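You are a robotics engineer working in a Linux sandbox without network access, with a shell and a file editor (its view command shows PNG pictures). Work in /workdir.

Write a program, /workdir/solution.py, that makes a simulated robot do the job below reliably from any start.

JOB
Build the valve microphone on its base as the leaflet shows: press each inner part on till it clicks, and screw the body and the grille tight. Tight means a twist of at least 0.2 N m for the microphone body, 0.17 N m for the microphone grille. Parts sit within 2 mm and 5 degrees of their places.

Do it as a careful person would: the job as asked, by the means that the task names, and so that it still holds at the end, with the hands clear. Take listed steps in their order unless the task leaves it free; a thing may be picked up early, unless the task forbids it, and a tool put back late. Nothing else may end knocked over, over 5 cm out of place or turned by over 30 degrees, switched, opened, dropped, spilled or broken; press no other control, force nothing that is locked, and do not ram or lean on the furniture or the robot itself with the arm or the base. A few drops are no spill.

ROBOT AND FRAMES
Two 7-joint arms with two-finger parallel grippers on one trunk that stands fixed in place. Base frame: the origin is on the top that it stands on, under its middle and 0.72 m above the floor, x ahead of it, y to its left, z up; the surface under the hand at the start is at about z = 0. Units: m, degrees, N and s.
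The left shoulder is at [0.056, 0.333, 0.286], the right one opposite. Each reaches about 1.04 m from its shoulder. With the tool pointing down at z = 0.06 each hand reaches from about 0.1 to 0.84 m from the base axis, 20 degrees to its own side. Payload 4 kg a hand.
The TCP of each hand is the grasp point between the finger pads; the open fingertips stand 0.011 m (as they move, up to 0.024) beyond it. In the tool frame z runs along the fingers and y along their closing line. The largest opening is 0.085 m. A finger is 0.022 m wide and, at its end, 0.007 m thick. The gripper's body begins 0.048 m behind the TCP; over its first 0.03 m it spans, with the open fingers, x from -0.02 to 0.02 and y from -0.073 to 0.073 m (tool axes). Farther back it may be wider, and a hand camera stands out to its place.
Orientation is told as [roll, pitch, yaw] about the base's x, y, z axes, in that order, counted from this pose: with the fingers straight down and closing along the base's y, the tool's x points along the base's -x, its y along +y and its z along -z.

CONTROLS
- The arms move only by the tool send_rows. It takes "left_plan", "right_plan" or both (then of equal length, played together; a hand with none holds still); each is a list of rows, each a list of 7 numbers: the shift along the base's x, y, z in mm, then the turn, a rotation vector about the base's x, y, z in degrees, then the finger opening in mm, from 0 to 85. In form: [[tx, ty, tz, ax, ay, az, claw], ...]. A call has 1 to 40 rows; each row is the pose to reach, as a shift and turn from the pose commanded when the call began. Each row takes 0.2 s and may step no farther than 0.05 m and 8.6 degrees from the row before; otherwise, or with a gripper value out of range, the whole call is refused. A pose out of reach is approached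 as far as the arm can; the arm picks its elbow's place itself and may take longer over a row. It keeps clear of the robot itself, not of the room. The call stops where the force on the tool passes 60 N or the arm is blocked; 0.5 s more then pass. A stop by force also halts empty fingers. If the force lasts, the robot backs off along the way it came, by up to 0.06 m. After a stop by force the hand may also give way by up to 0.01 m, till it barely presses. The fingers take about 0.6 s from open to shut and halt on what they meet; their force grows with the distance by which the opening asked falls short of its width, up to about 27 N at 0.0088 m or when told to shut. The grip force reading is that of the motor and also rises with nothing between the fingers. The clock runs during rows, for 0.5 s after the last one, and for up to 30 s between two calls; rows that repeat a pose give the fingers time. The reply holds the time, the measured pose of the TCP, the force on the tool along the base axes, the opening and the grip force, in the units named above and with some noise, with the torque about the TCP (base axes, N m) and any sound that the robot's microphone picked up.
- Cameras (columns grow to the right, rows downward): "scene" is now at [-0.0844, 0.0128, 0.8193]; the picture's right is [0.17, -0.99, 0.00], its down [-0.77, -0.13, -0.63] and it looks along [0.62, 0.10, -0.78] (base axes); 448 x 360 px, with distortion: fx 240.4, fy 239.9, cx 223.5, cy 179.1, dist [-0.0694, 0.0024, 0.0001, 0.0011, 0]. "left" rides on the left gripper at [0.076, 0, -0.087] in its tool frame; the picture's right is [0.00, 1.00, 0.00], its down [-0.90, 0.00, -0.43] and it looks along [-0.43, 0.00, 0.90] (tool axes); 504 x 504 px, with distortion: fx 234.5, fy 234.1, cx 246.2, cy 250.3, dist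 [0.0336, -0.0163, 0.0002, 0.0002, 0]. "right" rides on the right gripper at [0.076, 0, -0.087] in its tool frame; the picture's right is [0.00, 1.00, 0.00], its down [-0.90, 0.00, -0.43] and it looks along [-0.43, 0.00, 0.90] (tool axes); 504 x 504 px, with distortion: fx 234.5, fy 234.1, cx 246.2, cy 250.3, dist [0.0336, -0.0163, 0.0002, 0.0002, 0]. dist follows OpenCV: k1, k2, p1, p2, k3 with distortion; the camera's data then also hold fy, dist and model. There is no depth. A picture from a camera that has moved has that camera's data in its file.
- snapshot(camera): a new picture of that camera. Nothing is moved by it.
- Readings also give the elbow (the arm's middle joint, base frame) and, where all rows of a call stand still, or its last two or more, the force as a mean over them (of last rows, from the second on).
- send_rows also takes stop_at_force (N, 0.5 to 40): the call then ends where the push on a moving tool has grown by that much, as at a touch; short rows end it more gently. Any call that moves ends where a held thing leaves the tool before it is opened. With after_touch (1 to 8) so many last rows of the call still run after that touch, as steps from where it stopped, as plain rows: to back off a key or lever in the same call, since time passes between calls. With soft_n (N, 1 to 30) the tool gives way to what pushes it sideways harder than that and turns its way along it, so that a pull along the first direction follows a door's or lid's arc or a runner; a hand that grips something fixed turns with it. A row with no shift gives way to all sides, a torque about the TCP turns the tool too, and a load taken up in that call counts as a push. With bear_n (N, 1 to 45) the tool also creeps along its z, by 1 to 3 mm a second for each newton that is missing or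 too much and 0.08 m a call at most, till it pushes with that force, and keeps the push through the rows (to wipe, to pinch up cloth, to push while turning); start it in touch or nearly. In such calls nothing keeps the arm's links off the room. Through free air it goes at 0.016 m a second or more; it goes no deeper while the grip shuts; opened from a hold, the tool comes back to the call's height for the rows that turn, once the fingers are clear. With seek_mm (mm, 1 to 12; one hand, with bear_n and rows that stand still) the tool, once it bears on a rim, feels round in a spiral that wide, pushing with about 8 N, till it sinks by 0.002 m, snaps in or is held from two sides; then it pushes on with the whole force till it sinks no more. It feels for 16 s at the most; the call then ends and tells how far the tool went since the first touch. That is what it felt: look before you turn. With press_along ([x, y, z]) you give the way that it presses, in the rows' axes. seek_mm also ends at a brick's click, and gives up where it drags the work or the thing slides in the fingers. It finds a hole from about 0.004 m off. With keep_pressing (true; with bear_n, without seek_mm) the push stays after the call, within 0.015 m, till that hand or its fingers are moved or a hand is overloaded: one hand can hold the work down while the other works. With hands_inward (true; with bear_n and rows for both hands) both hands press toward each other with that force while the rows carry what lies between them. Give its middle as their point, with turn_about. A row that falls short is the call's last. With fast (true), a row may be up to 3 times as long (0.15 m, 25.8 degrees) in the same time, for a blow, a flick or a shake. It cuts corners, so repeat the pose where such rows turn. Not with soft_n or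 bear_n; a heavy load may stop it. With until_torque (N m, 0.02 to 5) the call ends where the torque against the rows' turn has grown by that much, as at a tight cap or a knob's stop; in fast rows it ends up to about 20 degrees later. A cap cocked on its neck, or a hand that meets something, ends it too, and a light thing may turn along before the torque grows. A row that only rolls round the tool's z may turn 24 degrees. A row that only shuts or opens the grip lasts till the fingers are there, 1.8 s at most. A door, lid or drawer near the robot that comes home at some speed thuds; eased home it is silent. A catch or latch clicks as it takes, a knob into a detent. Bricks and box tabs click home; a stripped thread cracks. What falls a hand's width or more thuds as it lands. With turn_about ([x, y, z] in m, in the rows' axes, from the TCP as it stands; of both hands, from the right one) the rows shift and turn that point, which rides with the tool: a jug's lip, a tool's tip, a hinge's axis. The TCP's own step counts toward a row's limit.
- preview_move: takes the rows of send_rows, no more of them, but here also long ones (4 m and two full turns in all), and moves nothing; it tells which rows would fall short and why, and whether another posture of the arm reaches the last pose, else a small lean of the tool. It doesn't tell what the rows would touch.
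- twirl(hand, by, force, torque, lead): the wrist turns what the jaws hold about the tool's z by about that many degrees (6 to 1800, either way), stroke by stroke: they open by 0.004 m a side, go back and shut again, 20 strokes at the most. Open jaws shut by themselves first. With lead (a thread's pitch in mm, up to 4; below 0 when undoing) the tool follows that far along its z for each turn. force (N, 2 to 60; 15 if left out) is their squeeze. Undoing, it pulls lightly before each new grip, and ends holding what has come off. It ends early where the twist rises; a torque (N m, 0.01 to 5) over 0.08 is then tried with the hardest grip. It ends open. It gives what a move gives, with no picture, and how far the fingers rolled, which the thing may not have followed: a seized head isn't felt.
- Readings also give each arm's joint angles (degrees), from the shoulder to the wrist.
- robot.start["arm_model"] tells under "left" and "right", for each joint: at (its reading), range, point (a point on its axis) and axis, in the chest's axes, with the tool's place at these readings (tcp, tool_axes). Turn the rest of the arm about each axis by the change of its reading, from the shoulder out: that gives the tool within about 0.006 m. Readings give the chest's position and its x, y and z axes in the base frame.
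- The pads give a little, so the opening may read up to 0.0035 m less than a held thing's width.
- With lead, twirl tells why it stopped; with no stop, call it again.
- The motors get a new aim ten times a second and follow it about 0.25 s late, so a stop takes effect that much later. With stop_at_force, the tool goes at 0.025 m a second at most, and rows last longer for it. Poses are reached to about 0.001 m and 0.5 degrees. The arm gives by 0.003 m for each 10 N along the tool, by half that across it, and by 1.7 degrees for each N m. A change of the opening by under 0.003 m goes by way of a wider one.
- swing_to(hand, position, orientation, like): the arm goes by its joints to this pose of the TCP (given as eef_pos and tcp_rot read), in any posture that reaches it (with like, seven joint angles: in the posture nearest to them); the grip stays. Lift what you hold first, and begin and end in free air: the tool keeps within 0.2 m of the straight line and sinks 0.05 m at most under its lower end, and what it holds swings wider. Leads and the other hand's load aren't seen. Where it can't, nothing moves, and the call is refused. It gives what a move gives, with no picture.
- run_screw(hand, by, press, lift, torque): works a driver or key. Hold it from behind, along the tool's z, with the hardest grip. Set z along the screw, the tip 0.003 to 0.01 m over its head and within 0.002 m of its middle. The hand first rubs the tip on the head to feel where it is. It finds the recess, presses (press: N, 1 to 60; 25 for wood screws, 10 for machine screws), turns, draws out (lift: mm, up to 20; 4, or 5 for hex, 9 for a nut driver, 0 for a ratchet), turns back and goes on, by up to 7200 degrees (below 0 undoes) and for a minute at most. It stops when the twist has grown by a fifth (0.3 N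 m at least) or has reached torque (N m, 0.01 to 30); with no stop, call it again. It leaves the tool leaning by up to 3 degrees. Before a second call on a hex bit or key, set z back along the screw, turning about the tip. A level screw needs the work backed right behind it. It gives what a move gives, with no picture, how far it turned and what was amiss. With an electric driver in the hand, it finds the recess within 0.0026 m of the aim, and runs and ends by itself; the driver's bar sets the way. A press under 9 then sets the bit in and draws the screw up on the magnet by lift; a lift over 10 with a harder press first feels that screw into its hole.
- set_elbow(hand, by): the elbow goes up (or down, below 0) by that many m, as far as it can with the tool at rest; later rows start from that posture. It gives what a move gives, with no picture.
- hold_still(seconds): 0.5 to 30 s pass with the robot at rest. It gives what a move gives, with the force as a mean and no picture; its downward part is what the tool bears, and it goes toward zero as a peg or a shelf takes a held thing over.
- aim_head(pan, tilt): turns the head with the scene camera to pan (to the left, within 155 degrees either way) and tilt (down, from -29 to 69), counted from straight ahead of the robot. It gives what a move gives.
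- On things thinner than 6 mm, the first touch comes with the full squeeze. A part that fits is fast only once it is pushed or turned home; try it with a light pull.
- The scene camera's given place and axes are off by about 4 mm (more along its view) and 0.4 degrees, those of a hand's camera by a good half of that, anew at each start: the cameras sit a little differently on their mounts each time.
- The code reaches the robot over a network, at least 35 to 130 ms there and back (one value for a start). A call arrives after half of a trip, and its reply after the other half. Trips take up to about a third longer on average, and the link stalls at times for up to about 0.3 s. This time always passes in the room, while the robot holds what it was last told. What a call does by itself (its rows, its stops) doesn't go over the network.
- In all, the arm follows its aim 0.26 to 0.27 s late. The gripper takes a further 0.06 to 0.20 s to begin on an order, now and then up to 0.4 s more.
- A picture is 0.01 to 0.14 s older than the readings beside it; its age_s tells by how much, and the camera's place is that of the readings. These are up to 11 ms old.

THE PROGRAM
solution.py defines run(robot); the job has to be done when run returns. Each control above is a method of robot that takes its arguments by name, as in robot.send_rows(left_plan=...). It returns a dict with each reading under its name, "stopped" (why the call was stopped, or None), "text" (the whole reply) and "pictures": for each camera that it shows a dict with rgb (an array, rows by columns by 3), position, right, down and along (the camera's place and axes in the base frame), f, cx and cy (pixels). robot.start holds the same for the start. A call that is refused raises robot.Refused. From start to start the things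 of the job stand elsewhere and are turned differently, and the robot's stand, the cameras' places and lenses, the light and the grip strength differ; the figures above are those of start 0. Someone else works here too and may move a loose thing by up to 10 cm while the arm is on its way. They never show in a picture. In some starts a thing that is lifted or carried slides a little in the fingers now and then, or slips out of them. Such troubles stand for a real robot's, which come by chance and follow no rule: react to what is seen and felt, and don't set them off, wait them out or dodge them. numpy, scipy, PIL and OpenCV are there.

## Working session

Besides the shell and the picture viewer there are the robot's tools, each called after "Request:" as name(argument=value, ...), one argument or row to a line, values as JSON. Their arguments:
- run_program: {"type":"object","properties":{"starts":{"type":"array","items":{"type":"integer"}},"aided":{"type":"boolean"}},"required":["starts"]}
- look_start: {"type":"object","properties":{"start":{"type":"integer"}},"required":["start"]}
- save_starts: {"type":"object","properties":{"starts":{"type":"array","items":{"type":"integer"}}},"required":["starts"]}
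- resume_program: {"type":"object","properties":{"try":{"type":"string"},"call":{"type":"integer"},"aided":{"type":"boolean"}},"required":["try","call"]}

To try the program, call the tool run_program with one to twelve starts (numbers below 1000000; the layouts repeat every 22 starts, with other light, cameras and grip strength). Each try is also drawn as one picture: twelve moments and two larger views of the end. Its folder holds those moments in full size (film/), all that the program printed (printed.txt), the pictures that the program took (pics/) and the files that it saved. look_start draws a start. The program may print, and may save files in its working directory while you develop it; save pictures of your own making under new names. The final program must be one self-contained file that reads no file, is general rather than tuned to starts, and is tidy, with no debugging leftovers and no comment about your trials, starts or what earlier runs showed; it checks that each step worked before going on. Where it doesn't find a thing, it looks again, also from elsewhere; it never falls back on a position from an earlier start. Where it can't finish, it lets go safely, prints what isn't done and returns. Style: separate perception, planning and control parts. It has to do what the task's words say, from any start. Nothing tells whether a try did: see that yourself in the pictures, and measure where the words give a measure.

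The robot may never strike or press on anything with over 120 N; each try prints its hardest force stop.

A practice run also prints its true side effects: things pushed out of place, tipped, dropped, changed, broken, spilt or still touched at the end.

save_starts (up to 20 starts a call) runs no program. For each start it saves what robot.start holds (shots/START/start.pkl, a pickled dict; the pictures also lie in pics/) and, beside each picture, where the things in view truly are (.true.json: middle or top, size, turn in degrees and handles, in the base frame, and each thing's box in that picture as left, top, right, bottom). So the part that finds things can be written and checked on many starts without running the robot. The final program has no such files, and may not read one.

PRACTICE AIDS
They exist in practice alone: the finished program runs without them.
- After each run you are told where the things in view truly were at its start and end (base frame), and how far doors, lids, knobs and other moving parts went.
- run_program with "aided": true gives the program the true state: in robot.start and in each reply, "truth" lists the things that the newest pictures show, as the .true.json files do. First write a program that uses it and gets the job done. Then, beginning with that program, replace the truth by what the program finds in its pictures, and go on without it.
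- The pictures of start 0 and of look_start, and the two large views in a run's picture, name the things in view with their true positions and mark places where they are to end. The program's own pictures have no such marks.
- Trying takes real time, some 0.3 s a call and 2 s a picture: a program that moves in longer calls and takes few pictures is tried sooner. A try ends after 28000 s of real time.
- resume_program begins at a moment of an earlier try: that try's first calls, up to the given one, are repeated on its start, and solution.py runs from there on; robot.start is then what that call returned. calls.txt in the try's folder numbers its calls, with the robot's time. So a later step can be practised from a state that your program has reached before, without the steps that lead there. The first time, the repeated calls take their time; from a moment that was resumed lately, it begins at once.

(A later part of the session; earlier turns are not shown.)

```bash
cd /workdir && cat src/40_control.py src/15_robot.py
```

```text
# =====================================================================================
# Control: the arms
# =====================================================================================

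ROW_SHIFT, ROW_TURN = 0.04, 7.0     # the longest row in free air
SQUEEZE = 0.010                     # the opening asked falls short of a part's width by this


class Mishap(Exception):
    """A step did not go as planned. It may be tried again."""


class Refused(Mishap):
    """The robot has refused a call."""


class NoWay(Mishap):
    """An arm can't get to where it was to go."""


class Dropped(Mishap):
    """A part has left the fingers."""

    def __init__(self, part, place):
        super().__init__(f"the {part.name} slipped out of the fingers")
        self.part, self.place = part, place


class Hopeless(Exception):
    """The job can't be finished."""


class Rig:
    """The robot, its latest readings and all that it has heard."""

    def __init__(self, robot):
        self.robot, self.readings, self.sounds = robot, robot.start, []

    def call(self, control, **arguments):
        try:
            reply = getattr(self.robot, control)(**arguments)
        except self.robot.Refused as refusal:
            raise Refused(f"{control} was refused: {refusal}") from None
        self.readings = reply
        self.sounds += [line for line in reply["text"].splitlines() if line.startswith("heard")]
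        return reply

    def picture(self, camera):
        return self.robot.snapshot(camera=camera)["pictures"][camera]

    def heard(self, sound, since):
        return any(sound in line for line in self.sounds[since:])


def straight(start, goal, step=ROW_SHIFT):
    """Poses, one a row, along the straight line from start to goal."""
    spin = rotation_vector(goal.R @ start.R.T)
    count = int(max(length(goal.p - start.p) / step, length(spin) / ROW_TURN)) + 1
    share = np.linspace(0.0, 1.0, count + 1)[1:, None]
    return Pose(start.p + share * (goal.p - start.p),
                Rotation.from_rotvec(share * spin, degrees=True).as_matrix() @ start.R)


def swings(side, start, end):
    """Postures that cut the way from one posture to another into stretches without a wide bow or a dip."""
    points = forward(side, np.linspace(start, end, 9))[2].p
    bow = length(points - np.linspace(points[0], points[-1], 9)).max()
    if bow < 0.14 and points[:, 2].min() > points[[0, -1], 2].min() - 0.03:
        return [end]
    return swings(side, start, (start + end) / 2) + swings(side, (start + end) / 2, end)


class Arm:
    def __init__(self, rig, side):
        self.rig, self.side = rig, side
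        self.claw = WIDE_OPEN       # the opening asked
        self.part = None            # what it holds, and how
        self.grasp = None

    def reading(self, name):
        return np.array(self.rig.readings[f"{self.side}_{name}"], float)

    @property
    def pose(self):
        turned = Rotation.from_euler("xyz", self.reading("tcp_rot"), degrees=True).as_matrix()
        return Pose(self.reading("eef_pos"), turned @ TOOL_DOWN)

    @property
    def opening(self):
        return float(self.reading("opening"))

    @property
    def posture(self):
        return inverse(self.side, self.pose)[0]

    @property
    def load_pose(self):
        return self.pose @ self.grasp.hold.inverse()

    def balls(self):
        hand = hand_balls(max(self.opening, self.claw))
        return hand if self.part is None else np.concatenate([hand, load_balls(self.part, self.grasp.hold)])

    # ---- moves

    def command(self, control, **arguments):
        """Calls one of the robot's controls; tells why it stopped, if it did."""
        stopped = self.rig.call(control, **arguments)["stopped"]
        if self.part is not None and self.opening < self.grasp.width - 0.006:
            part = self.part
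            self.release(self.grasp.opening)
            raise Dropped(part, self.pose.p * [1.0, 1.0, 0.0])
        return stopped

    def send(self, rows, **options):
        """Plays rows of shift (m) and turn."""
        plan = [[*map(float, row[:3] * 1000), *map(float, row[3:]), float(self.claw * 1000)] for row in rows]
        return self.command("send_rows", **{f"{self.side}_plan": plan}, **options)

    def stay(self, rows, **options):
        return self.send(np.zeros((rows, 6)), **options)

    def follow(self, poses, rest=1, **options):
        """Goes through the poses in as few calls as can be; tells why it stopped, if it did."""
        first = 0
        while first < len(poses.p):
            here, ahead = self.pose, poses[first:first + 40 - rest]
            rows = np.c_[ahead.p - here.p, rotation_vector(ahead.R @ here.R.T)]
            rows = rows[:np.argmax(np.r_[length(rows[:, 3:]), 180.0] > 150.0)]
            if not len(rows) or length(rows[0, :3]) > 0.049 or length(rows[0, 3:]) > 8.5:
                return "the hand fell short of its way"
            first += len(rows)
            stopped = self.send(np.concatenate([rows] + [rows[-1:]] * rest), **options)
            if stopped:
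                return stopped
        return None

    def move_to(self, goal, step=ROW_SHIFT):
        self._require(self.follow(straight(self.pose, goal, step)))

    def _require(self, stopped):
        if stopped:
            raise Mishap(f"the {self.side} arm was stopped: {stopped}")

    def steered(self, goal, point):
        """A pose that puts a point of the tool's frame where the goal does, sparing small turns.

        The joints' play makes a small turn cost more accuracy than it gains.
        """
        R = self.pose.R
        if length(rotation_vector(goal.R @ R.T)) > 0.9:
            return goal
        return Pose(goal.p + (goal.R - R) @ point, R)

    def feel_to(self, goal, step=0.002, force=3.0, point=np.zeros(3)):
        """Goes to a pose slowly; True if it touched something. A touch counts when it repeats."""
        since = len(self.rig.sounds)
        for attempt in range(5):
            before = self.pose
            if not self.follow(straight(before, self.steered(goal, point), step), stop_at_force=force):
                return False
            progress = (self.pose.p - before.p) @ unit(goal.p - before.p)
            if self.rig.sounds[since:] or attempt and progress < 0.0007:
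                break
            step = min(step, 0.002)
        return True

    def travel(self, path):
        """Follows a path of postures: by the joints, which keeps the elbow up, or else by rows."""
        for start, end in zip(path, path[1:]):
            for posture in swings(self.side, start, end):
                if not self.swing(posture):
                    rows = np.linspace(self.posture, posture, 2 + int(np.abs(posture - self.posture).sum() / 2.5))
                    self._require(self.follow(forward(self.side, rows[1:])[2]))
        if self.part is None and abs(self.opening - self.claw) > 0.004:
            self.stay(3)

    def swing(self, posture):
        """Goes to a posture by the joints; False if the robot refuses to."""
        tool = forward(self.side, posture)[2]
        orientation = roll_pitch_yaw(tool.R @ TOOL_DOWN)
        try:
            self._require(self.command("swing_to", hand=self.side, position=tool.p.tolist(),
                                       orientation=orientation.tolist(), like=posture.tolist()))
        except Refused:
            return False
        return True

    # ---- the fingers

    def set_opening(self, width):
        self.claw = float(np.clip(width, 0.0, WIDE_OPEN))
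        self.stay(3)

    def grip(self, part, grasp):
        """Shuts the fingers; True if something as wide as the part is between them."""
        self.set_opening(grasp.width - SQUEEZE)
        if -0.004 < self.opening - grasp.width < 0.003:
            self.part, self.grasp = part, grasp
        return self.part is not None

    def release(self, width):
        self.part = None
        self.set_opening(width)


# =====================================================================================
# Models: the robot
# =====================================================================================

SIDES = ("left", "right")
OTHER = {"left": "right", "right": "left"}
MIRROR = {"left": 1.0, "right": -1.0}
SHOULDER = {side: np.array([0.06, 0.33 * MIRROR[side], 0.2858]) for side in SIDES}
UPPER_ARM, FOREARM, WRIST_TO_TCP = 0.4208, 0.3143, 0.3095
JOINT_LOW = np.array([-160.0, -115.0, -160.0, 9.0, -160.0, -111.0, -160.0])
JOINT_HIGH = np.array([160.0, 115.0, 160.0, 140.0, 160.0, 111.0, 160.0])
FLANGE = np.diag([-1.0, -1.0, 1.0])
PARK = np.array([-75.0, 8.0, 0.0, 82.0, 0.0, 85.0, 0.0])


def forward(side, q):
    """Elbow, wrist and tool pose for joint angles q (..., 7)."""
    m = MIRROR[side]
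    q = np.moveaxis(np.asarray(q, float), -1, 0)
    upper = turn_z(-m * q[0]) @ turn_y(q[1]) @ turn_z(m * q[2])
    lower = upper @ turn_y(q[3])
    R = lower @ turn_z(m * q[4]) @ turn_y(q[5]) @ turn_z(m * q[6]) @ FLANGE
    elbow = SHOULDER[side] + UPPER_ARM * upper[..., 2]
    wrist = elbow + FOREARM * lower[..., 2]
    return elbow, wrist, Pose(wrist + WRIST_TO_TCP * R[..., 2], R)


def inverse(side, tool):
    """Joint angles, elbow at its highest, for tool pose(s), and whether they are in range."""
    m = MIRROR[side]
    w = tool.p - WRIST_TO_TCP * tool.axis - SHOULDER[side]
    d = length(w)
    bend = (d ** 2 - UPPER_ARM ** 2 - FOREARM ** 2) / (2 * UPPER_ARM * FOREARM)
    lift = (d ** 2 + UPPER_ARM ** 2 - FOREARM ** 2) / (2 * UPPER_ARM * d)
    azimuth = bearing(w)
    q4 = np.degrees(np.arccos(np.clip(bend, -1, 1)))
    q2 = angle_between(w, UP) - np.degrees(np.arccos(np.clip(lift, -1, 1)))
    M = np.swapaxes(turn_z(azimuth) @ turn_y(q2 + q4), -1, -2) @ tool.R @ FLANGE
    q5 = np.degrees(np.arctan2(M[..., 1, 2], M[..., 0, 2]))
    q6 = np.degrees(np.arccos(np.clip(M[..., 2, 2], -1, 1)))
    q7 = np.degrees(np.arctan2(M[..., 2, 1], -M[..., 2, 0]))
    flip = np.abs(q5) > 100
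    q = np.stack([-m * azimuth, q2, np.zeros_like(q2), q4, m * wrap(q5 + 180 * flip),
                  np.where(flip, -q6, q6), m * wrap(q7 + 180 * flip)], axis=-1)
    return q, np.all((q > JOINT_LOW) & (q < JOINT_HIGH), axis=-1)


def leaning_tool(side, point, lean):
    """The tool at a point, leaning away from the shoulder, its camera on the far side."""
    return Pose(point, turn_z(bearing(SHOULDER[side] - point)) @ turn_y(lean) @ TOOL_DOWN)


WIDE_OPEN = 0.085
CAMERA_AT = np.array([0.0757, 0.0, -0.087])
CAMERA_AXES = turn_y(-25.5) @ turn_z(90.0)      # right, down, along in the tool's frame
TRUNK = (((0.0, 0.0, 0.0), (0.0, 0.0, 0.09), 0.053), ((0.065, 0.0, 0.075), (-0.14, 0.0, 0.075), 0.042),
         ((0.0, 0.0, 0.08), (-0.075, 0.0, 0.68), 0.036))
HEAD = ((-0.09, 0.0, 0.66), (-0.1, 0.0, 0.92), 0.09)


def finger_reach(opening):
    """How far the fingertips stand beyond the TCP."""
    return float(np.interp(opening, [0.0, 0.03, 0.052, 0.07, 0.085],
                           [0.0241, 0.0237, 0.0205, 0.016, 0.0109]))


def hand_balls(opening, shuts_to=None):
    """Balls (x, y, z, radius) in the tool's frame that cover the hand."""
    tip, y = finger_reach(opening if shuts_to is None else shuts_to), opening / 2
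    finger = [(x, y + out, tip, 0.0) for x in (-0.011, 0.011) for out in (0.0, 0.007)]
    finger += [(x, y + 0.004, tip - back, 0.004) for x in (-0.007, 0.0, 0.007)
               for back in (0.004, 0.012)]
    finger += [(x, y + 0.007, tip - 0.024, 0.007) for x in (-0.005, 0.005)]
    finger += [(0.0, y + 0.013, tip - 0.038, 0.013), (0.0, y + 0.017, tip - 0.056, 0.017),
               (0.0, min(y + 0.02, 0.054), -0.066, 0.021), (0.0, 0.018, -0.07, 0.022)]
    finger += [(x, 0.018, -0.044, 0.013) for x in (-0.008, 0.008)]
    rest = [(0.0, 0.0, -0.10, 0.041), (0.0, 0.0, -0.14, 0.045), (0.0, 0.0, -0.19, 0.05),
            (0.0, 0.0, -0.25, 0.052), (0.076, 0.0, -0.095, 0.024), (0.05, 0.0, -0.115, 0.02)]
    return np.concatenate([finger, np.array(finger) * [1, -1, 1, 1], rest])


def hand_height(tools, opening):
    """The height of the hand's lowest point for each of these tool poses."""
    balls = hand_balls(opening)
    return tools.p[:, 2] + (tools.R[:, 2] @ balls[:, :3].T - balls[:, 3]).min(axis=1)


def gripper_solids(opening):
    """The corners, in the tool's frame, of convex solids that cover what its camera sees of the gripper."""
    def slab(x, y0, y1, z):
        return [(side * x, y, z) for side in (-1, 1) for y in (y0, y1)]

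    tip, y = finger_reach(opening), opening / 2 - 0.003
    finger = np.array(slab(0.013, y, y + 0.013, tip + 0.002) + slab(0.013, y, y + 0.03, tip - 0.04))
    links = np.array(slab(0.021, y, y + 0.036, tip - 0.036) + slab(0.021, 0.008, 0.075, -0.064))
    palm = np.array(slab(0.02, -0.03, 0.03, -0.045) + slab(0.038, -0.045, 0.045, -0.075))
    return [finger, finger * [1, -1, 1], links, links * [1, -1, 1], palm]


def load_balls(part, hold):
    """Balls that cover a part held with the tool at the pose hold in the part's frame."""
    points = part.hull(hold.inverse())
    return np.c_[points, np.zeros(len(points))]


def robot_rods(parked):
    """(start, end, radius) of the trunk, the shoulders' posts and the arms that are parked."""
    rods = [*TRUNK] + [(SHOULDER[side] * [1, 1, 0], SHOULDER[side] + 0.05 * UP, 0.052) for side in SIDES]
    for side in parked:
        elbow, wrist, tool = forward(side, PARK)
        rods += [(SHOULDER[side], elbow, 0.07), (elbow, wrist, 0.07), (wrist, tool.p, 0.10)]
    return rods


class Obstacles:
    """All that one arm has to keep clear of: cylinders, and the leaflet as a prism."""

    def __init__(self, world, side, without=()):
        rods = robot_rods([OTHER[side]]) + [HEAD]
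        for part, pose in world.places.items():
            if part in without:
                continue
            if part is BASE:
                rods.append((pose.p, pose.p + BASE_PLATE * UP, BASE.radius))
                rods.append((pose.p, pose.p + world.stack_top * UP, BODY.radius))
            else:
                rods.append((pose.p, pose.p + part.height * pose.axis, part.radius))
        self.start, end, self.radius = (np.array(column, float) for column in zip(*rods))
        self.axis, self.length = unit(end - self.start), length(end - self.start)
        self.leaflet = world.leaflet

    def distance(self, points):
        flat = points.reshape(-1, 3)
        along = flat @ self.axis.T - np.sum(self.start * self.axis, axis=1)
        square = (np.sum(flat ** 2, axis=1)[:, None] - 2 * flat @ self.start.T
                  + np.sum(self.start ** 2, axis=1))
        beside = np.sqrt(np.maximum(square - along ** 2, 0.0)) - self.radius
        gaps = cylinder_gap(beside, np.maximum(-along, along - self.length)).min(axis=1)
        if self.leaflet is not None:
            x, y, z = self.leaflet.to_local(flat).T
            front = unit([LEAFLET_HEIGHT, LEAFLET_LEAN])
            back = unit([-LEAFLET_HEIGHT, LEAFLET_DEPTH - LEAFLET_LEAN])
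            faces = [front[0] * x + front[1] * z, back[0] * (x + LEAFLET_DEPTH) + back[1] * z,
                     np.abs(y) - LEAFLET_WIDTH / 2, z - LEAFLET_HEIGHT]
            gaps = np.minimum(gaps, np.max(faces, axis=0) - 0.005)
        return gaps.reshape(points.shape[:-1])

    def clearance(self, side, q, balls):
        """For postures q (n, 7): the least gap to any obstacle, and the lowest point's height."""
        elbow, wrist, tool = forward(side, q)
        upper = [SHOULDER[side] + share * (elbow - SHOULDER[side]) for share in (0.45, 0.65, 0.85)]
        lower = [elbow + share * (wrist - elbow) for share in (0.0, 0.25, 0.5, 0.75, 1.0)]
        points = np.concatenate([tool.to_world(balls[:, :3]), np.stack(upper + lower, axis=1)], axis=1)
        radii = np.r_[balls[:, 3], 0.055, 0.055, 0.06, 0.065, 0.06, 0.055, 0.052, 0.052]
        return (self.distance(points) - radii).min(axis=1), (points[..., 2] - radii).min(axis=1)

    def in_sight(self, eye, point, width):
        line = np.linspace(eye, point + 0.03 * unit(eye - point), 25)
        return bool(np.all(self.distance(line) > width * np.linspace(0.0, 1.0, 25)))
```

```bash
cd /workdir && cat src/20_looks.py && cat dev/t61.py && cat dev/replay.py
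```

```text
# =====================================================================================
# Perception: what things look like
# =====================================================================================

# A colour is the mean of log(R, G, B), log(R/G) and log(B/G), each less that of the table's mat.
# A material is a mixture of blobs: (weight, the three means, the three spreads), all in hundredths.
PALETTE = {
    "mat": [(85, -4, 0, 0, 20, 1.3, 1.3), (12, -55, 1, 0, 25, 2, 2), (3, -110, 1, 1, 30, 2.5, 2.5)],
    "wood": [(82, 10, 24, -28, 20, 2.5, 4), (18, -45, 27, -29, 36, 3, 5)],
    "paper": [(70, 22, 10, 1, 19, 2, 2), (30, -35, 9, -1, 32, 3, 3)],
    "dark": [(54, -158, 11, 6, 64, 18, 20), (46, -98, 7, 7, 23, 3, 3)],
    "slate": [(92, -75, 8, 8, 27, 2, 3), (8, -114, 6, 7, 41, 4, 4)],
    "blue": [(36, -68, -6, 29, 56, 6, 7), (27, -105, -19, 45, 51, 7, 8), (19, -83, 1, 9, 43, 7, 8),
             (17, -47, -29, 54, 17, 6, 4)],
    "white": [(40, 22, 7, 1, 27, 4, 4), (39, -52, 6, -5, 44, 6, 12), (21, -92, -8, -7, 37, 13, 28)],
    "green": [(52, -56, -11, -25, 38, 21, 17), (27, -71, -48, -40, 26, 12, 7), (11, -11, -1, -5, 25, 7, 6),
              (10, -157, -37, -44, 40, 23, 13)],
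    "anode": [(65, -83, 6, -4, 36, 5, 4), (25, -90, 8, 7, 30, 4, 5), (10, -76, 14, -10, 49, 9, 13)],
    "steel": [(56, -18, 9, 7, 37, 3, 3), (38, -64, 7, 0, 43, 6, 7), (7, 56, 3, 11, 15, 3, 3)],
    "nickel": [(100, -18, 7, -1, 36, 3, 3)],
    "red": [(42, -42, 105, -10, 21, 6, 3), (29, -47, 76, -4, 33, 22, 4), (29, -131, 104, -16, 38, 21, 8)],
    "beige": [(52, -52, 11, -12, 30, 5, 5), (28, 14, 12, -7, 27, 2, 3), (20, -106, 19, -25, 41, 4, 6)],
    "brass": [(53, -66, 24, -67, 33, 6, 19), (30, -102, 34, -89, 31, 6, 15), (18, -47, 15, -29, 40, 5, 10)],
    "orange": [(41, -45, 60, -79, 32, 4, 13), (29, -24, 53, -52, 24, 4, 11), (16, -115, 76, -111, 30, 10, 24),
               (14, -36, 42, -32, 47, 8, 10)],
    "mesh": [(81, -61, 3, -1, 30, 4, 3), (19, -56, 20, -16, 30, 6, 10)],
}
MATERIALS = list(PALETTE)
UNKNOWN = -1
COMMONNESS = np.array([{"mat": 0.7, "wood": 0.12, "paper": 0.05, "dark": 0.05}.get(name, 0.01)
                       for name in MATERIALS], np.float32)


def likelihoods(colours):
    """How likely these colours (3, rows, columns) are for each material."""
    result = np.zeros((len(MATERIALS),) + colours.shape[1:], np.float32)
    for plane, blobs in zip(result, PALETTE.values()):
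        for blob in np.array(blobs, np.float32) / 100:
            square = np.sum(((colours - blob[1:4, None, None]) / blob[4:, None, None]) ** 2, axis=0)
            plane += blob[0] / blob[4:].prod() * np.exp(-0.5 * np.minimum(square, 80))
    return result + 0.05


class Lathe:
    """A turned solid. Its outline runs outward, up and inward through (radius mm, height mm, material)."""

    def __init__(self, *outline, at=Pose(np.zeros(3), np.eye(3)), clear=False):
        self.at, self.clear = at, clear
        self.corners = np.array([corner[:2] for corner in outline], float) / 1000
        self.materials = np.array([MATERIALS.index(corner[2]) if corner[2:] else UNKNOWN for corner in outline[1:]])
        self.spans = np.diff(self.corners, axis=0)
        self.normals = unit(self.spans[:, ::-1] * [1, -1])

    def lowest(self, poses):
        """The height of its lowest point when its part has these poses."""
        frames = poses @ self.at
        rise = frames.axis[..., 2:]
        heights = rise * self.corners[:, 1] - np.sqrt(np.maximum(1 - rise ** 2, 0.0)) * self.corners[:, 0]
        return frames.p[..., 2] + heights.min(axis=-1)

    def cast(self, eye, rays):
        """How far each ray goes till it meets the solid, and the material that it meets."""
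        o, d = self.at.to_local(eye), (rays @ self.at.R)[:, None]
        (r0, z0), (dr, dz) = self.corners[:-1].T, self.spans.T
        rise, slope = r0 * dz + (o[2] - z0) * dr, d[..., 2] * dr
        a = dz ** 2 * np.sum(d[..., :2] ** 2, axis=-1) - slope ** 2
        b = dz ** 2 * (d[..., :2] @ o[:2]) - rise * slope
        root = np.sqrt(np.maximum(b ** 2 - a * (dz ** 2 * (o[:2] @ o[:2]) - rise ** 2), 0.0))
        t = np.stack([-b - root, -b + root]) / np.where(a == 0, 1e-30, a)
        r, z = np.hypot(o[0] + t * d[..., 0], o[1] + t * d[..., 1]) - r0, o[2] + t * d[..., 2] - z0
        share = np.clip((r * dr + z * dz) / (dr ** 2 + dz ** 2), 0.0, 1.0)
        t = np.where(np.hypot(r - share * dr, z - share * dz) < 1e-5, t, np.inf).min(axis=0)
        return t.min(axis=1), self.materials[t.argmin(axis=1)]

    def edges(self, eye, spacing):
        """Points and directions along its rims and outlines as seen from the eye, hidden ones too."""
        o = self.at.to_local(eye)
        away, azimuth = np.hypot(o[0], o[1]) + 1e-9, bearing(o)
        # A face is turned to the eye where its normal's radial part * cos(angle from the eye) > limit.
        limit = (np.sum(self.normals * self.corners[:-1], axis=1) - self.normals[:, 1] * o[2]) / away
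        points, directions = [], []
        for i, (r, z) in enumerate(self.corners[:-1]):
            if r > 0:
                angles = np.linspace(0.0, 360.0, int(2 * np.pi * r / spacing) + 4, endpoint=False)
                below, above = (self.normals[j, 0] * np.cos(np.radians(angles)) > limit[j] for j in (i - 1, i))
                marked = (UNKNOWN != self.materials[i - 1] != self.materials[i] != UNKNOWN
                          or self.normals[i - 1] @ self.normals[i] < 0.6)
                angles = azimuth + angles[(below != above) | (below & marked)]
                points.append(r * heading(angles) + z * UP)
                directions.append(heading(angles + 90))
            if abs(limit[i]) < self.normals[i, 0]:
                count = int(length(self.spans[i]) / spacing) + 1
                line = self.corners[i] + (np.arange(count)[:, None] + 0.5) / count * self.spans[i]
                for sign in (1, -1):
                    out = heading(azimuth + sign * np.degrees(np.arccos(limit[i] / self.normals[i, 0])))
                    points.append(line[:, :1] * out + line[:, 1:] * UP)
                    directions.append(np.tile(unit(self.spans[i] @ [out, UP]), (count, 1)))
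        return self.at.to_world(np.concatenate(points)), np.concatenate(directions) @ self.at.R.T


CAPSULE_DISC = Lathe((0, -6), (13, -6), (16.9, -6, "brass"), (16.9, 6, "brass"), (13, 6, "brass"), (0, 6),
                     at=Pose(0.031 * UP, turn([1.0, 0.0, 0.0], 90.0)))
SHAPES = {
    BASE: [Lathe((0, 0), (74.9, 0), (74.9, 11.2, "dark"), (45, 11.2, "slate"), (0, 11.2))],
    TRANSFORMER: [Lathe((0, 0), (14.8, 0, "blue"), (14.8, 14, "blue"), (14.8, 19, "white"), (14.8, 25.5, "blue"),
                        (4.8, 25.5, "blue"), (4.8, 31.8, "white"), (0, 31.8, "white"))],
    CIRCUIT: [Lathe((0, 8.3), (5, 8.3), (5, 0, "dark"), (8.5, 0, "dark"), (8.5, 8.3, "dark"), (20.5, 8.3, "green"),
                    (20.5, 9.8, "green"), (11.4, 9.8, "green"), (11.4, 19.7, "white"), (7.2, 19.7, "white"),
                    (7.2, 9.8, "white"), (0, 9.8, "green"))],
    VALVE: [Lathe((0, 0), (6, 0), (6, 17, "anode"), (9.2, 17, "anode"), (9.2, 17.6), (6.7, 17.6, "beige"),
                  (6.7, 39, "anode"), (9.2, 39, "anode"), (9.2, 43.8, "anode"), (9.7, 43.8), (9.7, 49.5),
                  (8.7, 51.5, "steel"), (0, 51.8, "steel"))],
    DAMPER: [Lathe((3.8, 12), (10.6, 12, "red"), (10.6, 0, "red"), (14.5, 0, "red"), (14.5, 13.6, "red"),
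                   (3.8, 13.6, "red"), (3.8, 12, "red"))],
    BODY: [Lathe((22, 0), (26, 0, "beige"), (26, 103, "beige"), (22, 103, "beige"), (22, 113, "brass"),
                 (18, 113, "beige"), (18, 103, "beige"), (22, 103, "beige"), (22, 0, "beige"))],
    MOUNT: [Lathe((0, 0), (17.5, 0, "orange"), (17.5, 6, "orange"), (20.4, 6, "orange"), (20.4, 9.8, "orange"),
                  (9.5, 9.8, "orange"), (9.5, 21, "orange"), (5, 21, "orange"), (5, 11, "orange"),
                  (0, 11, "orange"))],
    CAPSULE: [Lathe((0, 0), (4, 0, "steel"), (4, 9, "steel"), (6.6, 9, "white"), (6.6, 14.5, "white"),
                    (0, 14.5, "white")), CAPSULE_DISC],
    GRILLE: [Lathe((0, 0), (25.9, 0, "mesh"), (25.9, 17, "mesh"), (25.9, 65, "mesh"), (23.9, 70.5, "mesh"),
                   (14, 73, "steel"), (0, 74, "steel"))],
}
LYING_SHAPES = {        # glass and bright metal look different from the side
    **SHAPES,
    VALVE: [Lathe((0, 0), (6, 0, "nickel"), (6, 17, "nickel"), (9.2, 17, "mesh"), (9.2, 17.6), (6.7, 17.6, "mesh"),
                  (6.7, 39, "slate"), (9.2, 39, "mesh"), (9.2, 39.6), (0, 39.6, "mesh")),
            Lathe((0, 43.8), (9.9, 43.8), (9.9, 49.5, "steel"), (7, 53, "nickel"), (0, 53.5, "nickel")),
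            Lathe((0, 7.5), (10.3, 7.5), (10.3, 49), (0, 49), clear=True)],
    CAPSULE: [Lathe((0, 0), (4, 0), (4, 9), (6.6, 9, "white"), (6.6, 14.5, "white"), (0, 14.5, "white")),
              CAPSULE_DISC],
    GRILLE: [Lathe((0, 0), (25.9, 0), (25.9, 17, "nickel"), (25.9, 65, "steel"), (23.9, 70.5, "steel"), (14, 73),
                   (0, 74))],
}


@dataclass(frozen=True)
class Telltale:
    """What gives a part away in a picture."""
    materials: tuple
    least_blob: float       # a fainter blob of these materials is not worth a closer look
    usual_score: float      # what its shape scores where it is in plain view
    lying_share: float = 1.0        # how much of that it scores while it lies


TELLTALES = {       # those that are the least likely to be mistaken come first
    BASE: Telltale(("slate",), 0.16, 1.0),
    BODY: Telltale(("beige",), 0.36, 1.05),
    GRILLE: Telltale(("mesh", "steel"), 0.28, 0.95),
    DAMPER: Telltale(("red",), 0.42, 1.3),
    MOUNT: Telltale(("orange",), 0.38, 1.1),
    TRANSFORMER: Telltale(("blue",), 0.38, 1.0),
    CIRCUIT: Telltale(("green",), 0.29, 0.95),
    CAPSULE: Telltale(("brass",), 0.25, 0.95),
    VALVE: Telltale(("anode", "steel"), 0.27, 0.8, 0.8),
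}


def lowest(part, poses):
    return np.min([lathe.lowest(poses) for lathe in LYING_SHAPES[part]], axis=0)


def cast(shape, eye, rays):
    depths, materials = zip(*(lathe.cast(eye, rays) for lathe in shape if not lathe.clear))
    return np.min(depths, axis=0), np.choose(np.argmin(depths, axis=0), materials)
exec(open('/workdir/dev/replay.py').read())
sight,S,T=setup('runs/026_start216',24,(CIRCUIT,)); w=sight.world
print(np.round(w.table,2).tolist())
def post(side,p,r): return inverse(side,Pose(np.array(p),Rotation.from_euler('xyz',r,degrees=True).as_matrix()@TOOL_DOWN))[0]
trail=[post('left',p,r) for p,r in (([0.1382,0.1244,0.3464],[-0.1,0.0,45.7]),([0.0158,0.1781,0.4176],[8.4,0.4,68.6]),([-0.1696,0.2798,0.2995],[5.7,5.5,-38.8]),([-0.1549,0.1221,0.2173],[0.3,0.1,-65.6]),([-0.1924,0.0054,0.2025],[-13.2,15.1,33.9]))]
balls=hand_balls(WIDE_OPEN); ob=Obstacles(w,'left')
for a,b in zip(trail,trail[1:]): print(np.round(b),np.round(ob.clearance('left',np.linspace(a,b,12),balls)[0]*1000))
pl=Planner(w,lambda:{'left':trail[-1],'right':PARK},sight.seen_free)
for q in trail[::-1][:3]:
    t=time.time(); r=pl.path('left',q,PARK,balls); print(time.time()-t, r and np.round(r))
exec(open('/workdir/dev/lib.py').read())
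def first_after(run,text):
    L=open(run+'/log.txt').read().split('\n'); i=[k for k,l in enumerate(L) if text in l][0]
    return int([l for l in L[i:] if l[:1].isdigit()][0].split()[0])+1
def setup(run,first,missing,mounted=()):
    S=shots(run); sight=Sight(World()); w=sight.world
    views=[]
    for s in S:
        if s['camera']=='scene':
            views.append(sight.head_view(pic(s)))
            if sight.read_room(views): break
    sight.mounts=run_mounts(run); T={**LAYOUTS[int(run.split('start')[1])%22],**[s for s in S if s['call']>=first][0]['all_truth']}
    w.mounted=list(mounted); w.places[BASE]=standing(np.array(T[BASE.name]['centre'])*[1,1,0])
    for p in w.loose:
        if p not in missing and p.name in T: w.places[p]=true_pose(p,T[p.name])
    return sight,[s for s in S if s['call']>=first and s['camera']!='scene'],S[-1]['all_truth']
def hv(sight,s): return sight.hand_view(pic(s),s['camera'],np.array(s['readings'][s['camera']+'_eef_pos']),s['readings'][s['camera']+'_opening'])
def report(part,pose,T): t=T[part.name]; return 'err %s tilt %.0f/%d'%(np.round((part.middle(pose)-t['centre'])*1000,1),pose.tilt,t['tilt'])
```

```bash
cd /workdir && cat src/22_views.py
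```

```text
# =====================================================================================
# Perception: pictures
# =====================================================================================

CUBE = np.array(list(itertools.product((-1.0, 0.0, 1.0), repeat=3)))


def sample(image, pixels):
    """The image's values at pixels (..., 2); nothing outside of it."""
    flat = np.ascontiguousarray(pixels, np.float32).reshape(-1, pixels.shape[-2], 2)
    return cv2.remap(image, flat, None, cv2.INTER_LINEAR).reshape(pixels.shape[:-1] + image.shape[2:])


@dataclass
class Camera:
    """A pinhole camera; its frame's axes are the picture's right, down and along."""
    pose: Pose
    focal: np.ndarray
    centre: np.ndarray
    size: tuple

    def project(self, points):
        local = self.pose.to_local(points)
        return local[..., :2] / np.maximum(local[..., 2:], 1e-4) * self.focal + self.centre

    def on_table(self, pixels, height=0.0):
        """Where the rays through these pixels come down to a height."""
        rays = np.c_[(pixels - self.centre) / self.focal, np.ones(len(pixels))] @ self.pose.R.T
        return self.pose.p + rays * (height - self.pose.p[2]) / np.minimum(rays[:, 2:], -1e-3)

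    def silhouette(self, solids):
        """The pixels covered by convex solids, each given by its corners."""
        mask = np.zeros(self.size[::-1], np.uint8)
        for corners in solids:
            ahead = corners[self.pose.to_local(corners)[:, 2] > 0.005]
            if len(ahead):
                outline = cv2.convexHull(np.float32(self.project(ahead)))
                cv2.fillConvexPoly(mask, np.round(outline * 4).astype(np.int32), 1, shift=2)
        return mask > 0


def mat_colour(colours):
    """The colour of the table's grey-green mat among these colours (n, 3); None if it is scarce."""
    light, red, blue = colours.T
    likely = colours[(light > 4.1) & (np.abs(red + 0.015) < 0.095) & (np.abs(blue + 0.145) < 0.105)]
    if len(likely) < 200:
        return None
    counts, reds, blues = np.histogram2d(likely[:, 1], likely[:, 2], 20)
    i, j = np.unravel_index(ndimage.gaussian_filter(counts, 1.0).argmax(), counts.shape)
    middle = np.array([0.0, reds[i:i + 2].mean(), blues[j:j + 2].mean()])
    return np.median(likely[length(likely[:, 1:] - middle[1:]) < 0.035], axis=0)


def edge_field(rgb):
    """For each pixel (cos 2a, sin 2a) of the edge's normal, scaled by its share of the strongest edge near."""
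    opponents = np.float32([[1 / 3, 1, -0.35], [1 / 3, -1, -0.35], [1 / 3, 0, 0.7]])
    smooth = cv2.transform(cv2.GaussianBlur(rgb, (0, 0), 0.9), opponents.T)
    gx, gy = (cv2.Scharr(smooth, -1, *order, scale=1 / 32) for order in ((1, 0), (0, 1)))
    xx, yy, xy = (np.einsum("ijk,ijk->ij", a, b) for a, b in ((gx, gx), (gy, gy), (gx, gy)))
    strongest = cv2.GaussianBlur(cv2.dilate(xx + yy, np.ones((5, 5))), (0, 0), 1.0)
    return np.dstack([xx - yy, 2 * xy]) / (strongest + (1.0 + 0.012 * smooth[..., 0]) ** 2)[..., None]


class View:
    """A picture made ready for matching: its edges and, for each material, the evidence from -1 to 1."""

    def __init__(self, picture, side, pose, covers, mat_colours):
        """side and pose are the camera's; covers are solids whose pixels tell nothing;
        mat_colours are the mat's colours in this camera's pictures so far, and get this one's added."""
        self.side = side
        self.camera = camera = Camera(pose, np.array([picture["f"], picture["fy"]]),
                                      np.array([picture["cx"], picture["cy"]]), picture["rgb"].shape[1::-1])
        lens = np.c_[np.diag(np.r_[camera.focal, 1.0])[:, :2], np.r_[camera.centre, 1.0]]
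        maps = cv2.initUndistortRectifyMap(lens, np.array(picture["dist"], float), None, lens,
                                           camera.size, cv2.CV_32FC1)
        rgb = cv2.remap(np.float32(picture["rgb"]), *maps, cv2.INTER_CUBIC, borderMode=cv2.BORDER_REPLICATE)
        logs = np.log(np.maximum(cv2.GaussianBlur(rgb, (0, 0), 0.7), 0.0) + 8.0)
        colours = np.stack([logs.mean(axis=2), logs[..., 0] - logs[..., 1], logs[..., 2] - logs[..., 1]])

        self.open = np.pad(~camera.silhouette(covers)[2:-2, 2:-2], 2)
        own = mat_colour(colours[:, self.open].T[::7])
        mat_colours += [] if own is None else [own]
        mat = np.median(mat_colours or [(4.9, 0.0, -0.14)], axis=0)
        if own is not None and length(own[1:] - mat[1:]) < 0.03:
            mat = own
        self.colours = colours - np.float32(mat)[:, None, None]
        chances = likelihoods(self.colours)
        overall = np.tensordot(COMMONNESS, chances, 1) + 0.2
        self.evidence = np.uint8(128.5 + 127 * self.open * (chances - overall) / (chances + overall))
        likeliest = np.argmax(COMMONNESS[:, None, None] * chances, axis=0)
        likeliest[(likeliest == MATERIALS.index("mat")) & (rgb[..., 0] > 248)] = MATERIALS.index("paper")
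        self.labels = np.where(self.open & (overall > 0.5), likeliest, UNKNOWN).astype(np.int8)
        self.edges = edge_field(rgb) * self.open[..., None]

    def evidence_at(self, materials, pixels):
        """The evidence for one material at each pixel."""
        width, height = self.camera.size
        inside = np.clip(pixels, 0, (width - 1, height - 1))
        inside[..., 1] += materials * height
        return (sample(self.evidence.reshape(-1, width), inside) - np.float32(128)) / 127

    def where(self, *materials):
        return np.isin(self.labels, [MATERIALS.index(name) for name in materials])

    def sight(self, point):
        """From a point to the camera."""
        return self.camera.pose.p - point

    def at(self, image, points):
        """An image of this view at the pixels that show these points, or else at its border."""
        pixels = np.clip(self.camera.project(points) + 0.5, 0, np.array(self.camera.size) - 1).astype(int)
        return image[pixels[..., 1], pixels[..., 0]]


# =====================================================================================
# Perception: matching shapes to pictures
# =====================================================================================


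class Template:
    """Points on, around and along the edges of a part, as a view shows it in about this pose."""
    RAYS = 23

    def __init__(self, part, pose, view):
        eye, middle = pose.to_local(view.camera.pose.p), part.height / 2 * UP
        steps = np.linspace(-1.25, 1.25, self.RAYS) * part.size
        targets = middle + np.stack(grid(steps, steps), axis=-1) @ frame_along(middle - eye)[:, :2].T
        rays = unit(targets - eye)
        lying = 45 < pose.tilt < 135
        shape = LYING_SHAPES[part] if lying else SHAPES[part]
        depth, materials = cast(shape, eye, rays)
        missed = np.isinf(depth)
        apart, nearest = ndimage.distance_transform_edt(missed.reshape(self.RAYS, -1), return_indices=True)
        materials = materials.reshape(self.RAYS, -1)[tuple(nearest)].ravel()
        inside, around = ~missed & (materials != UNKNOWN), missed & (apart.ravel() < 2.3)

        rims, ways = map(np.concatenate, zip(*(lathe.edges(eye, part.size / 8) for lathe in shape)))
        seen = cast(shape, eye, unit(rims - eye))[0] > length(rims - eye) - 0.001
        rims, ahead = rims[seen], rims[seen] + 1e-4 * ways[seen]
        du, dv = unit(view.camera.project(pose.to_world(ahead)) - view.camera.project(pose.to_world(rims))).T
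        normals = np.c_[dv ** 2 - du ** 2, -2 * du * dv]
        weights = 1 / (np.mean(np.maximum(normals @ normals.T, 0) ** 2, axis=1) + 0.1)      # rare directions count more

        self.view, self.count = view, len(rims)
        self.usual_score = TELLTALES[part].usual_score * (TELLTALES[part].lying_share if lying else 1.0)
        self.points = np.float32(np.concatenate([rims, eye + depth[inside, None] * rays[inside], targets[around]]))
        self.normals = np.float32(normals * weights[:, None] / weights.sum())
        self.materials = np.r_[materials[inside], materials[around]]
        self.weights = np.r_[np.full(inside.sum(), 0.45 / inside.sum()), np.full(around.sum(), -0.2 / around.sum())]

    def scores(self, poses):
        """How well the picture bears out each of these poses: about 1 for a match, under 0.4 for none."""
        camera = self.view.camera
        seen = camera.pose.inverse() @ poses
        local = np.float32(seen.R) @ self.points.T + np.float32(seen.p)[..., None]
        depth = np.maximum(local[:, 2], 1e-4)
        pixels = np.stack([local[:, i] / depth * np.float32(camera.focal[i]) + np.float32(camera.centre[i])
                           for i in (0, 1)], axis=-1)
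        edges = sample(self.view.edges, pixels[:, :self.count]).reshape(len(pixels), -1) @ self.normals.ravel()
        return edges + self.view.evidence_at(self.materials, pixels[:, self.count:]) @ self.weights


def climb(score, spreads, rounds, samples):
    """The numbers near zero that score best, found by moving and shrinking a cloud of tries."""
    random, mean, shape = np.random.default_rng(0), np.zeros(len(spreads)), np.eye(len(spreads))
    for _ in range(rounds):
        tries = mean + np.r_[0 * mean[None], random.normal(size=(samples, len(mean)))] @ shape.T
        best = tries[np.argsort(-score(tries * spreads))[:samples // 8]]
        scatter = (best - mean).T @ (best - mean) / len(best)
        shape = np.linalg.cholesky(0.85 * scatter + 0.15 * shape @ shape.T)
        mean = np.average(best, axis=0, weights=np.arange(len(best), 0, -1))
    return mean * spreads


def unsteadiness(part, R):
    """How unlikely the part is to rest turned this way, as a share of a match's score."""
    tilt = angle_between(R[..., 2], UP)
    if not part.round:      # on the edge of its disc, it comes to lie at a lesser tilt
        tilt = tilt * (1.4 - 0.4 * np.abs(R[..., 2, 1]))
    if part.tall:
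        return np.interp(tilt, (0, 5, 25, 55, 75, 90, 105, 125, 160, 180),
                         (0.0, 0.08, 0.7, 0.7, 0.12, 0.0, 0.12, 0.7, 0.7, 0.2))
    return np.interp(tilt, (0, 5, 95, 120), (0.0, 0.04, 0.04, 0.07))


def doubt(part, poses, floor):
    """What is taken off a match's score because the part would be unsteady, sunk in the table or over the floor."""
    if part is BASE:
        return 0.0
    bottom = lowest(part, poses)
    return unsteadiness(part, poses.R) + 40 * np.abs(bottom - np.clip(bottom, -0.001, floor + 0.001))


@dataclass
class Match:
    part: Part
    pose: Pose
    scores: np.ndarray      # one for each view
    score: float            # their mean, less the doubt

    @property
    def middle(self):
        return self.part.middle(self.pose)

    def overlaps(self, other):
        """Whether the two parts could not both be where they are seen."""
        return min(self.part.gap(self.pose, other.middle), other.part.gap(other.pose, self.middle)) < 0.003

    def stands_free(self, view):
        """Whether a view shows mostly the mat or a board around it."""
        hull = self.part.hull(self.pose)
        wide = view.camera.silhouette([hull + 0.5 * self.part.radius * unit(hull - self.middle)])
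        around = wide & ~view.camera.silhouette([hull]) & view.open
        return view.where("mat", "wood")[around].sum() > 0.55 * around.sum()


def refine(part, pose, views, shift, lift=0.0, tilt=0.0, spin=0.0, floor=BASE_PLATE, rounds=8, samples=120):
    """The best match near a pose. The part may shift level, lift, tilt and spin by about so much.

    floor is the height of the highest thing that it may rest on.
    """
    templates = [Template(part, pose, view) for view in views]
    middle = part.middle(pose)

    def moved(changes):
        R = pose.R @ Rotation.from_rotvec(changes[:, 3:], degrees=True).as_matrix()
        return Pose(middle + changes[:, :3] - R[..., 2] * part.height / 2, R)

    def score(changes):
        poses = moved(changes)
        return np.mean([template.scores(poses) for template in templates], axis=0) - doubt(part, poses, floor)

    spreads = np.array([shift, shift, lift, tilt, tilt, 0.0 if part.round else spin])
    free = np.eye(6)[spreads > 0]
    best = moved(climb(lambda x: score(x @ free), free @ spreads, rounds, samples)[None] @ free)
    scores = np.array([template.scores(best)[0] / template.usual_score for template in templates])
    return Match(part, best[0], scores, float(scores.mean() - doubt(part, best[0], floor)))


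def resting(part, R, middle, view, floor=0.0):
    """The part turned by R, resting on a floor, with its middle on the view's line to this point."""
    height = floor - lowest(part, Pose(-R[:, 2] * part.height / 2, R))
    place = view.camera.on_table(view.camera.project(middle[None]), height)[0]
    return Pose(place - R[:, 2] * part.height / 2, R)


def match_upright(part, middle, views, reach, floors=(0.0,)):
    """The best match with the part standing on one of the floors, its middle within reach of this one."""
    yaws = (0.0,) if part.round else (0.0, 45.0, 90.0, 135.0)
    matches = []
    for floor in floors:
        rough = [refine(part, resting(part, turn_z(yaw), middle, views[-1], floor), views, reach, spin=15, rounds=5)
                 for yaw in yaws]
        matches.append(refine(part, max(rough, key=lambda m: m.score).pose, views, 0.0015, spin=5))
    return max(matches, key=lambda m: m.score)


def match_any_way(part, middle, views, reach, floors):
    """The best match with the part turned any way, its middle within reach of this one."""
    rings = ((0, 1), (25, 5), (55, 8), (90, 12), (125, 8), (155, 5), (180, 1))
    turns = [turn_z(360.0 * k / count) @ turn_y(float(tilt)) @ turn_z(spin) for tilt, count in rings
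             for k in range(count) for spin in ((0.0,) if part.round else (0.0, 45.0, 90.0, 135.0))]
    poses = [resting(part, R, middle, views[-1], floors[0] + 0.002) for R in turns if unsteadiness(part, R) < 0.3]
    matches = [refine(part, pose, views, reach, 0.003, floor=max(floors), rounds=4, samples=56) for pose in poses]
    for keep, shift, angle in ((6, 0.003, 12), (3, 0.0015, 6), (1, 0.001, 3)):
        matches = [refine(part, match.pose, views, shift, shift, angle, 1.5 * angle, max(floors))
                   for match in sorted(matches, key=lambda m: -m.score)[:keep]]
    return matches[0]


def likely_places(part, view, table, hidden):
    """Points over the table where a view shows blobs of the part's size and colours, the best first."""
    cell = max(0.003, part.radius / 8)
    x, y = (np.arange(low, high, cell) for low, high in zip(table.min(axis=0), table.max(axis=0)))
    points = np.stack(grid(x, y, part.height / 2), axis=-1).reshape(len(x), len(y), 3)
    colour = np.max([view.evidence[MATERIALS.index(name)] for name in TELLTALES[part].materials], axis=0)
    thing = view.open & view.camera.silhouette([table_points(table)]) & ~view.where("mat", "wood", "slate")
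    value = (0.6 * np.maximum(colour / 127 - 1, 0) + 0.5 * thing) * ~hidden
    plan = sample(np.float32(value), view.camera.project(points))
    size = np.sqrt(part.radius * part.size) / cell
    blobs = cv2.GaussianBlur(plan, (0, 0), 0.5 * size) - cv2.GaussianBlur(plan, (0, 0), 1.5 * size)
    peaks = (blobs > TELLTALES[part].least_blob) & (blobs == ndimage.maximum_filter(blobs, int(2 * size)))
    found = points[peaks][np.argsort(-blobs[peaks])]
    return found[depth_within(table, found) > 0.0]


def depth_within(outline, points):
    """How far points lie inside a convex outline (n, 2) that runs anticlockwise."""
    inward = unit(np.roll(outline, -1, axis=0) - outline)[:, ::-1] * [-1, 1]
    return np.min(points[..., :2] @ inward.T - np.sum(outline * inward, axis=1), axis=-1)


def table_points(table, spacing=0.05):
    """Points all over the table's mat, its corners among them."""
    along, across = table[1] - table[0], table[3] - table[0]
    a, b = grid(*(np.linspace(0.0, 1.0, 2 + int(length(side) / spacing)) for side in (along, across)))
    return np.c_[table[0] + a[:, None] * along + b[:, None] * across, np.zeros(len(a))]


def find_table(views):
    """The outline of the table's mat in the head camera's views; None if they show none."""
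    corners = []
    for view in views:
        mat = cv2.morphologyEx(np.uint8(view.where("mat")), cv2.MORPH_OPEN, np.ones((5, 5)))
        _, pieces, statistics, _ = cv2.connectedComponentsWithStats(mat)
        large = 1 + np.flatnonzero(statistics[1:, cv2.CC_STAT_AREA] > 1500)
        corners += [view.camera.on_table(np.argwhere(np.isin(pieces, large))[:, ::-1])[:, :2]]
    corners = np.float32(np.concatenate(corners))
    if not len(corners):
        return None
    return np.float64(cv2.convexHull(cv2.boxPoints(cv2.minAreaRect(corners * 1000)))[:, 0]) / 1000


def leaflet_solids(pose):
    """The corners of the card, of the plate that it stands on and of its two props."""
    half, top = LEAFLET_WIDTH / 2, np.array([-LEAFLET_LEAN, 0.0, LEAFLET_HEIGHT])
    sides, rear = np.array([[0.0, -half, 0.0], [0.0, half, 0.0]]), np.array([-LEAFLET_DEPTH, 0.0, 0.0])
    props = [0.64 * side + [0 * top, 0.6 * top, 0.9 * rear] for side in sides]
    return [pose.to_world(solid) for solid in (np.r_[sides, sides + top], np.r_[sides, sides + rear], *props)]


def match_leaflet(views, table):
    """The leaflet's pose, and the share of it that looks right in these views."""
    values = []
    for view in views:
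        over_table = view.camera.silhouette([table_points(table)])
        value = np.select([view.where("paper"), view.where("mat", "wood"), over_table], [1.0, -1.0, 0.4], -0.4)
        values.append(np.float32(value * view.open))

    def pose(place):
        return Pose(np.r_[place[:2], 0.0] + heading(place[2]) * LEAFLET_LEAN / 2, turn_z(place[2]))

    def covered(place):
        solids = leaflet_solids(pose(place))
        return np.concatenate([value[view.camera.silhouette(solids)] for view, value in zip(views, values)])

    def improved(place, spreads, rounds):
        return place + climb(lambda changes: np.array([covered(place + change).sum() for change in changes]),
                             np.array(spreads), rounds, 40)

    middles = table_points(table, 0.04) + LEAFLET_HEIGHT / 3 * UP
    paper = sum(sample(cv2.blur(np.float32(view.where("paper")), (41, 41)), view.camera.project(middles))
                for view in views)
    places = [improved(np.r_[middles[paper.argmax(), :2], yaw], (0.04, 0.04, 12.0), 4) for yaw in range(0, 360, 30)]
    places = [improved(place, (0.015, 0.015, 5.0), 8) for place in sorted(places, key=lambda p: -covered(p).sum())[:4]]
    best = max(places, key=lambda place: covered(place).sum())
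    return pose(best), float(np.sum(covered(best) > 0) / max(np.sum(covered(best) != 0), 1))


def match_base(view, table, leaflet):
    """The base anywhere in a view; None if it shows none."""
    places = likely_places(BASE, view, table, view.camera.silhouette(leaflet_solids(leaflet)))
    matches = [match_upright(BASE, place, [view], 0.015) for place in places[:5]]
    return max((match for match in matches if match.score > 0.65), key=lambda match: match.score, default=None)


def badge_bearing(view, base):
    """The bearing from the base's axis at which a view shows its teal badge; None if it does not."""
    angles = bearing(view.sight(base.p)) + np.arange(-70.0, 71.0)
    heights = BADGE_HEIGHT + np.linspace(-0.003, 0.003, 7)
    pixels = view.camera.project(base.p + BADGE_RADIUS * heading(angles) + heights[:, None, None] * UP)
    red, blue = (sample(plane, pixels) for plane in view.colours[1:])
    teal = np.max(np.maximum(-red, 0.0) * (np.abs(blue - 0.07) < 0.12), axis=0)
    near = np.abs(angles - angles[teal.argmax()]) < 15
    return np.average(angles[near], weights=teal[near]) if teal.max() > 0.07 else None


def base_from_size(view, place):
    """Where a view shows the base near a place, with its distance taken from its size in the picture."""
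    along = unit(view.sight(place.p))
    rough = [refine(BASE, place.shifted(nearer * along), [view], 0.001, 0.002, rounds=5)
             for nearer in np.linspace(-0.012, 0.012, 7)]
    return refine(BASE, max(rough, key=lambda match: match.score).pose, [view], 0.0006, 0.002).pose.p


def fit_mount(views, places):
    """The correction of a camera's pose that brings the places where its views show the base together.

    Also gives the base's place, and how far off the worst view remains.
    """
    rows, values = [], []
    for view, place in zip(views, places):
        R, sight = view.camera.pose.R, view.sight(place)
        weights = frame_along(sight).T * [[1.0], [1.0], [0.3]]
        rows.append(weights @ np.c_[-R, np.cross(sight, np.eye(3)) @ R, np.eye(3)[:, :2]])
        values.append(weights @ place)
    priors = np.eye(8)[:6] * 0.00015 / np.array([0.002, 0.002, 0.0045, 0.0035, 0.0035, 0.0035])[:, None]
    A, b = np.concatenate(rows + [priors]), np.concatenate(values + [np.zeros(6)])
    x = np.linalg.lstsq(A, b, rcond=None)[0]
    return Pose(x[:3], Rotation.from_rotvec(x[3:6]).as_matrix()), np.r_[x[6:], 0.0], np.abs(A @ x - b).max()
```

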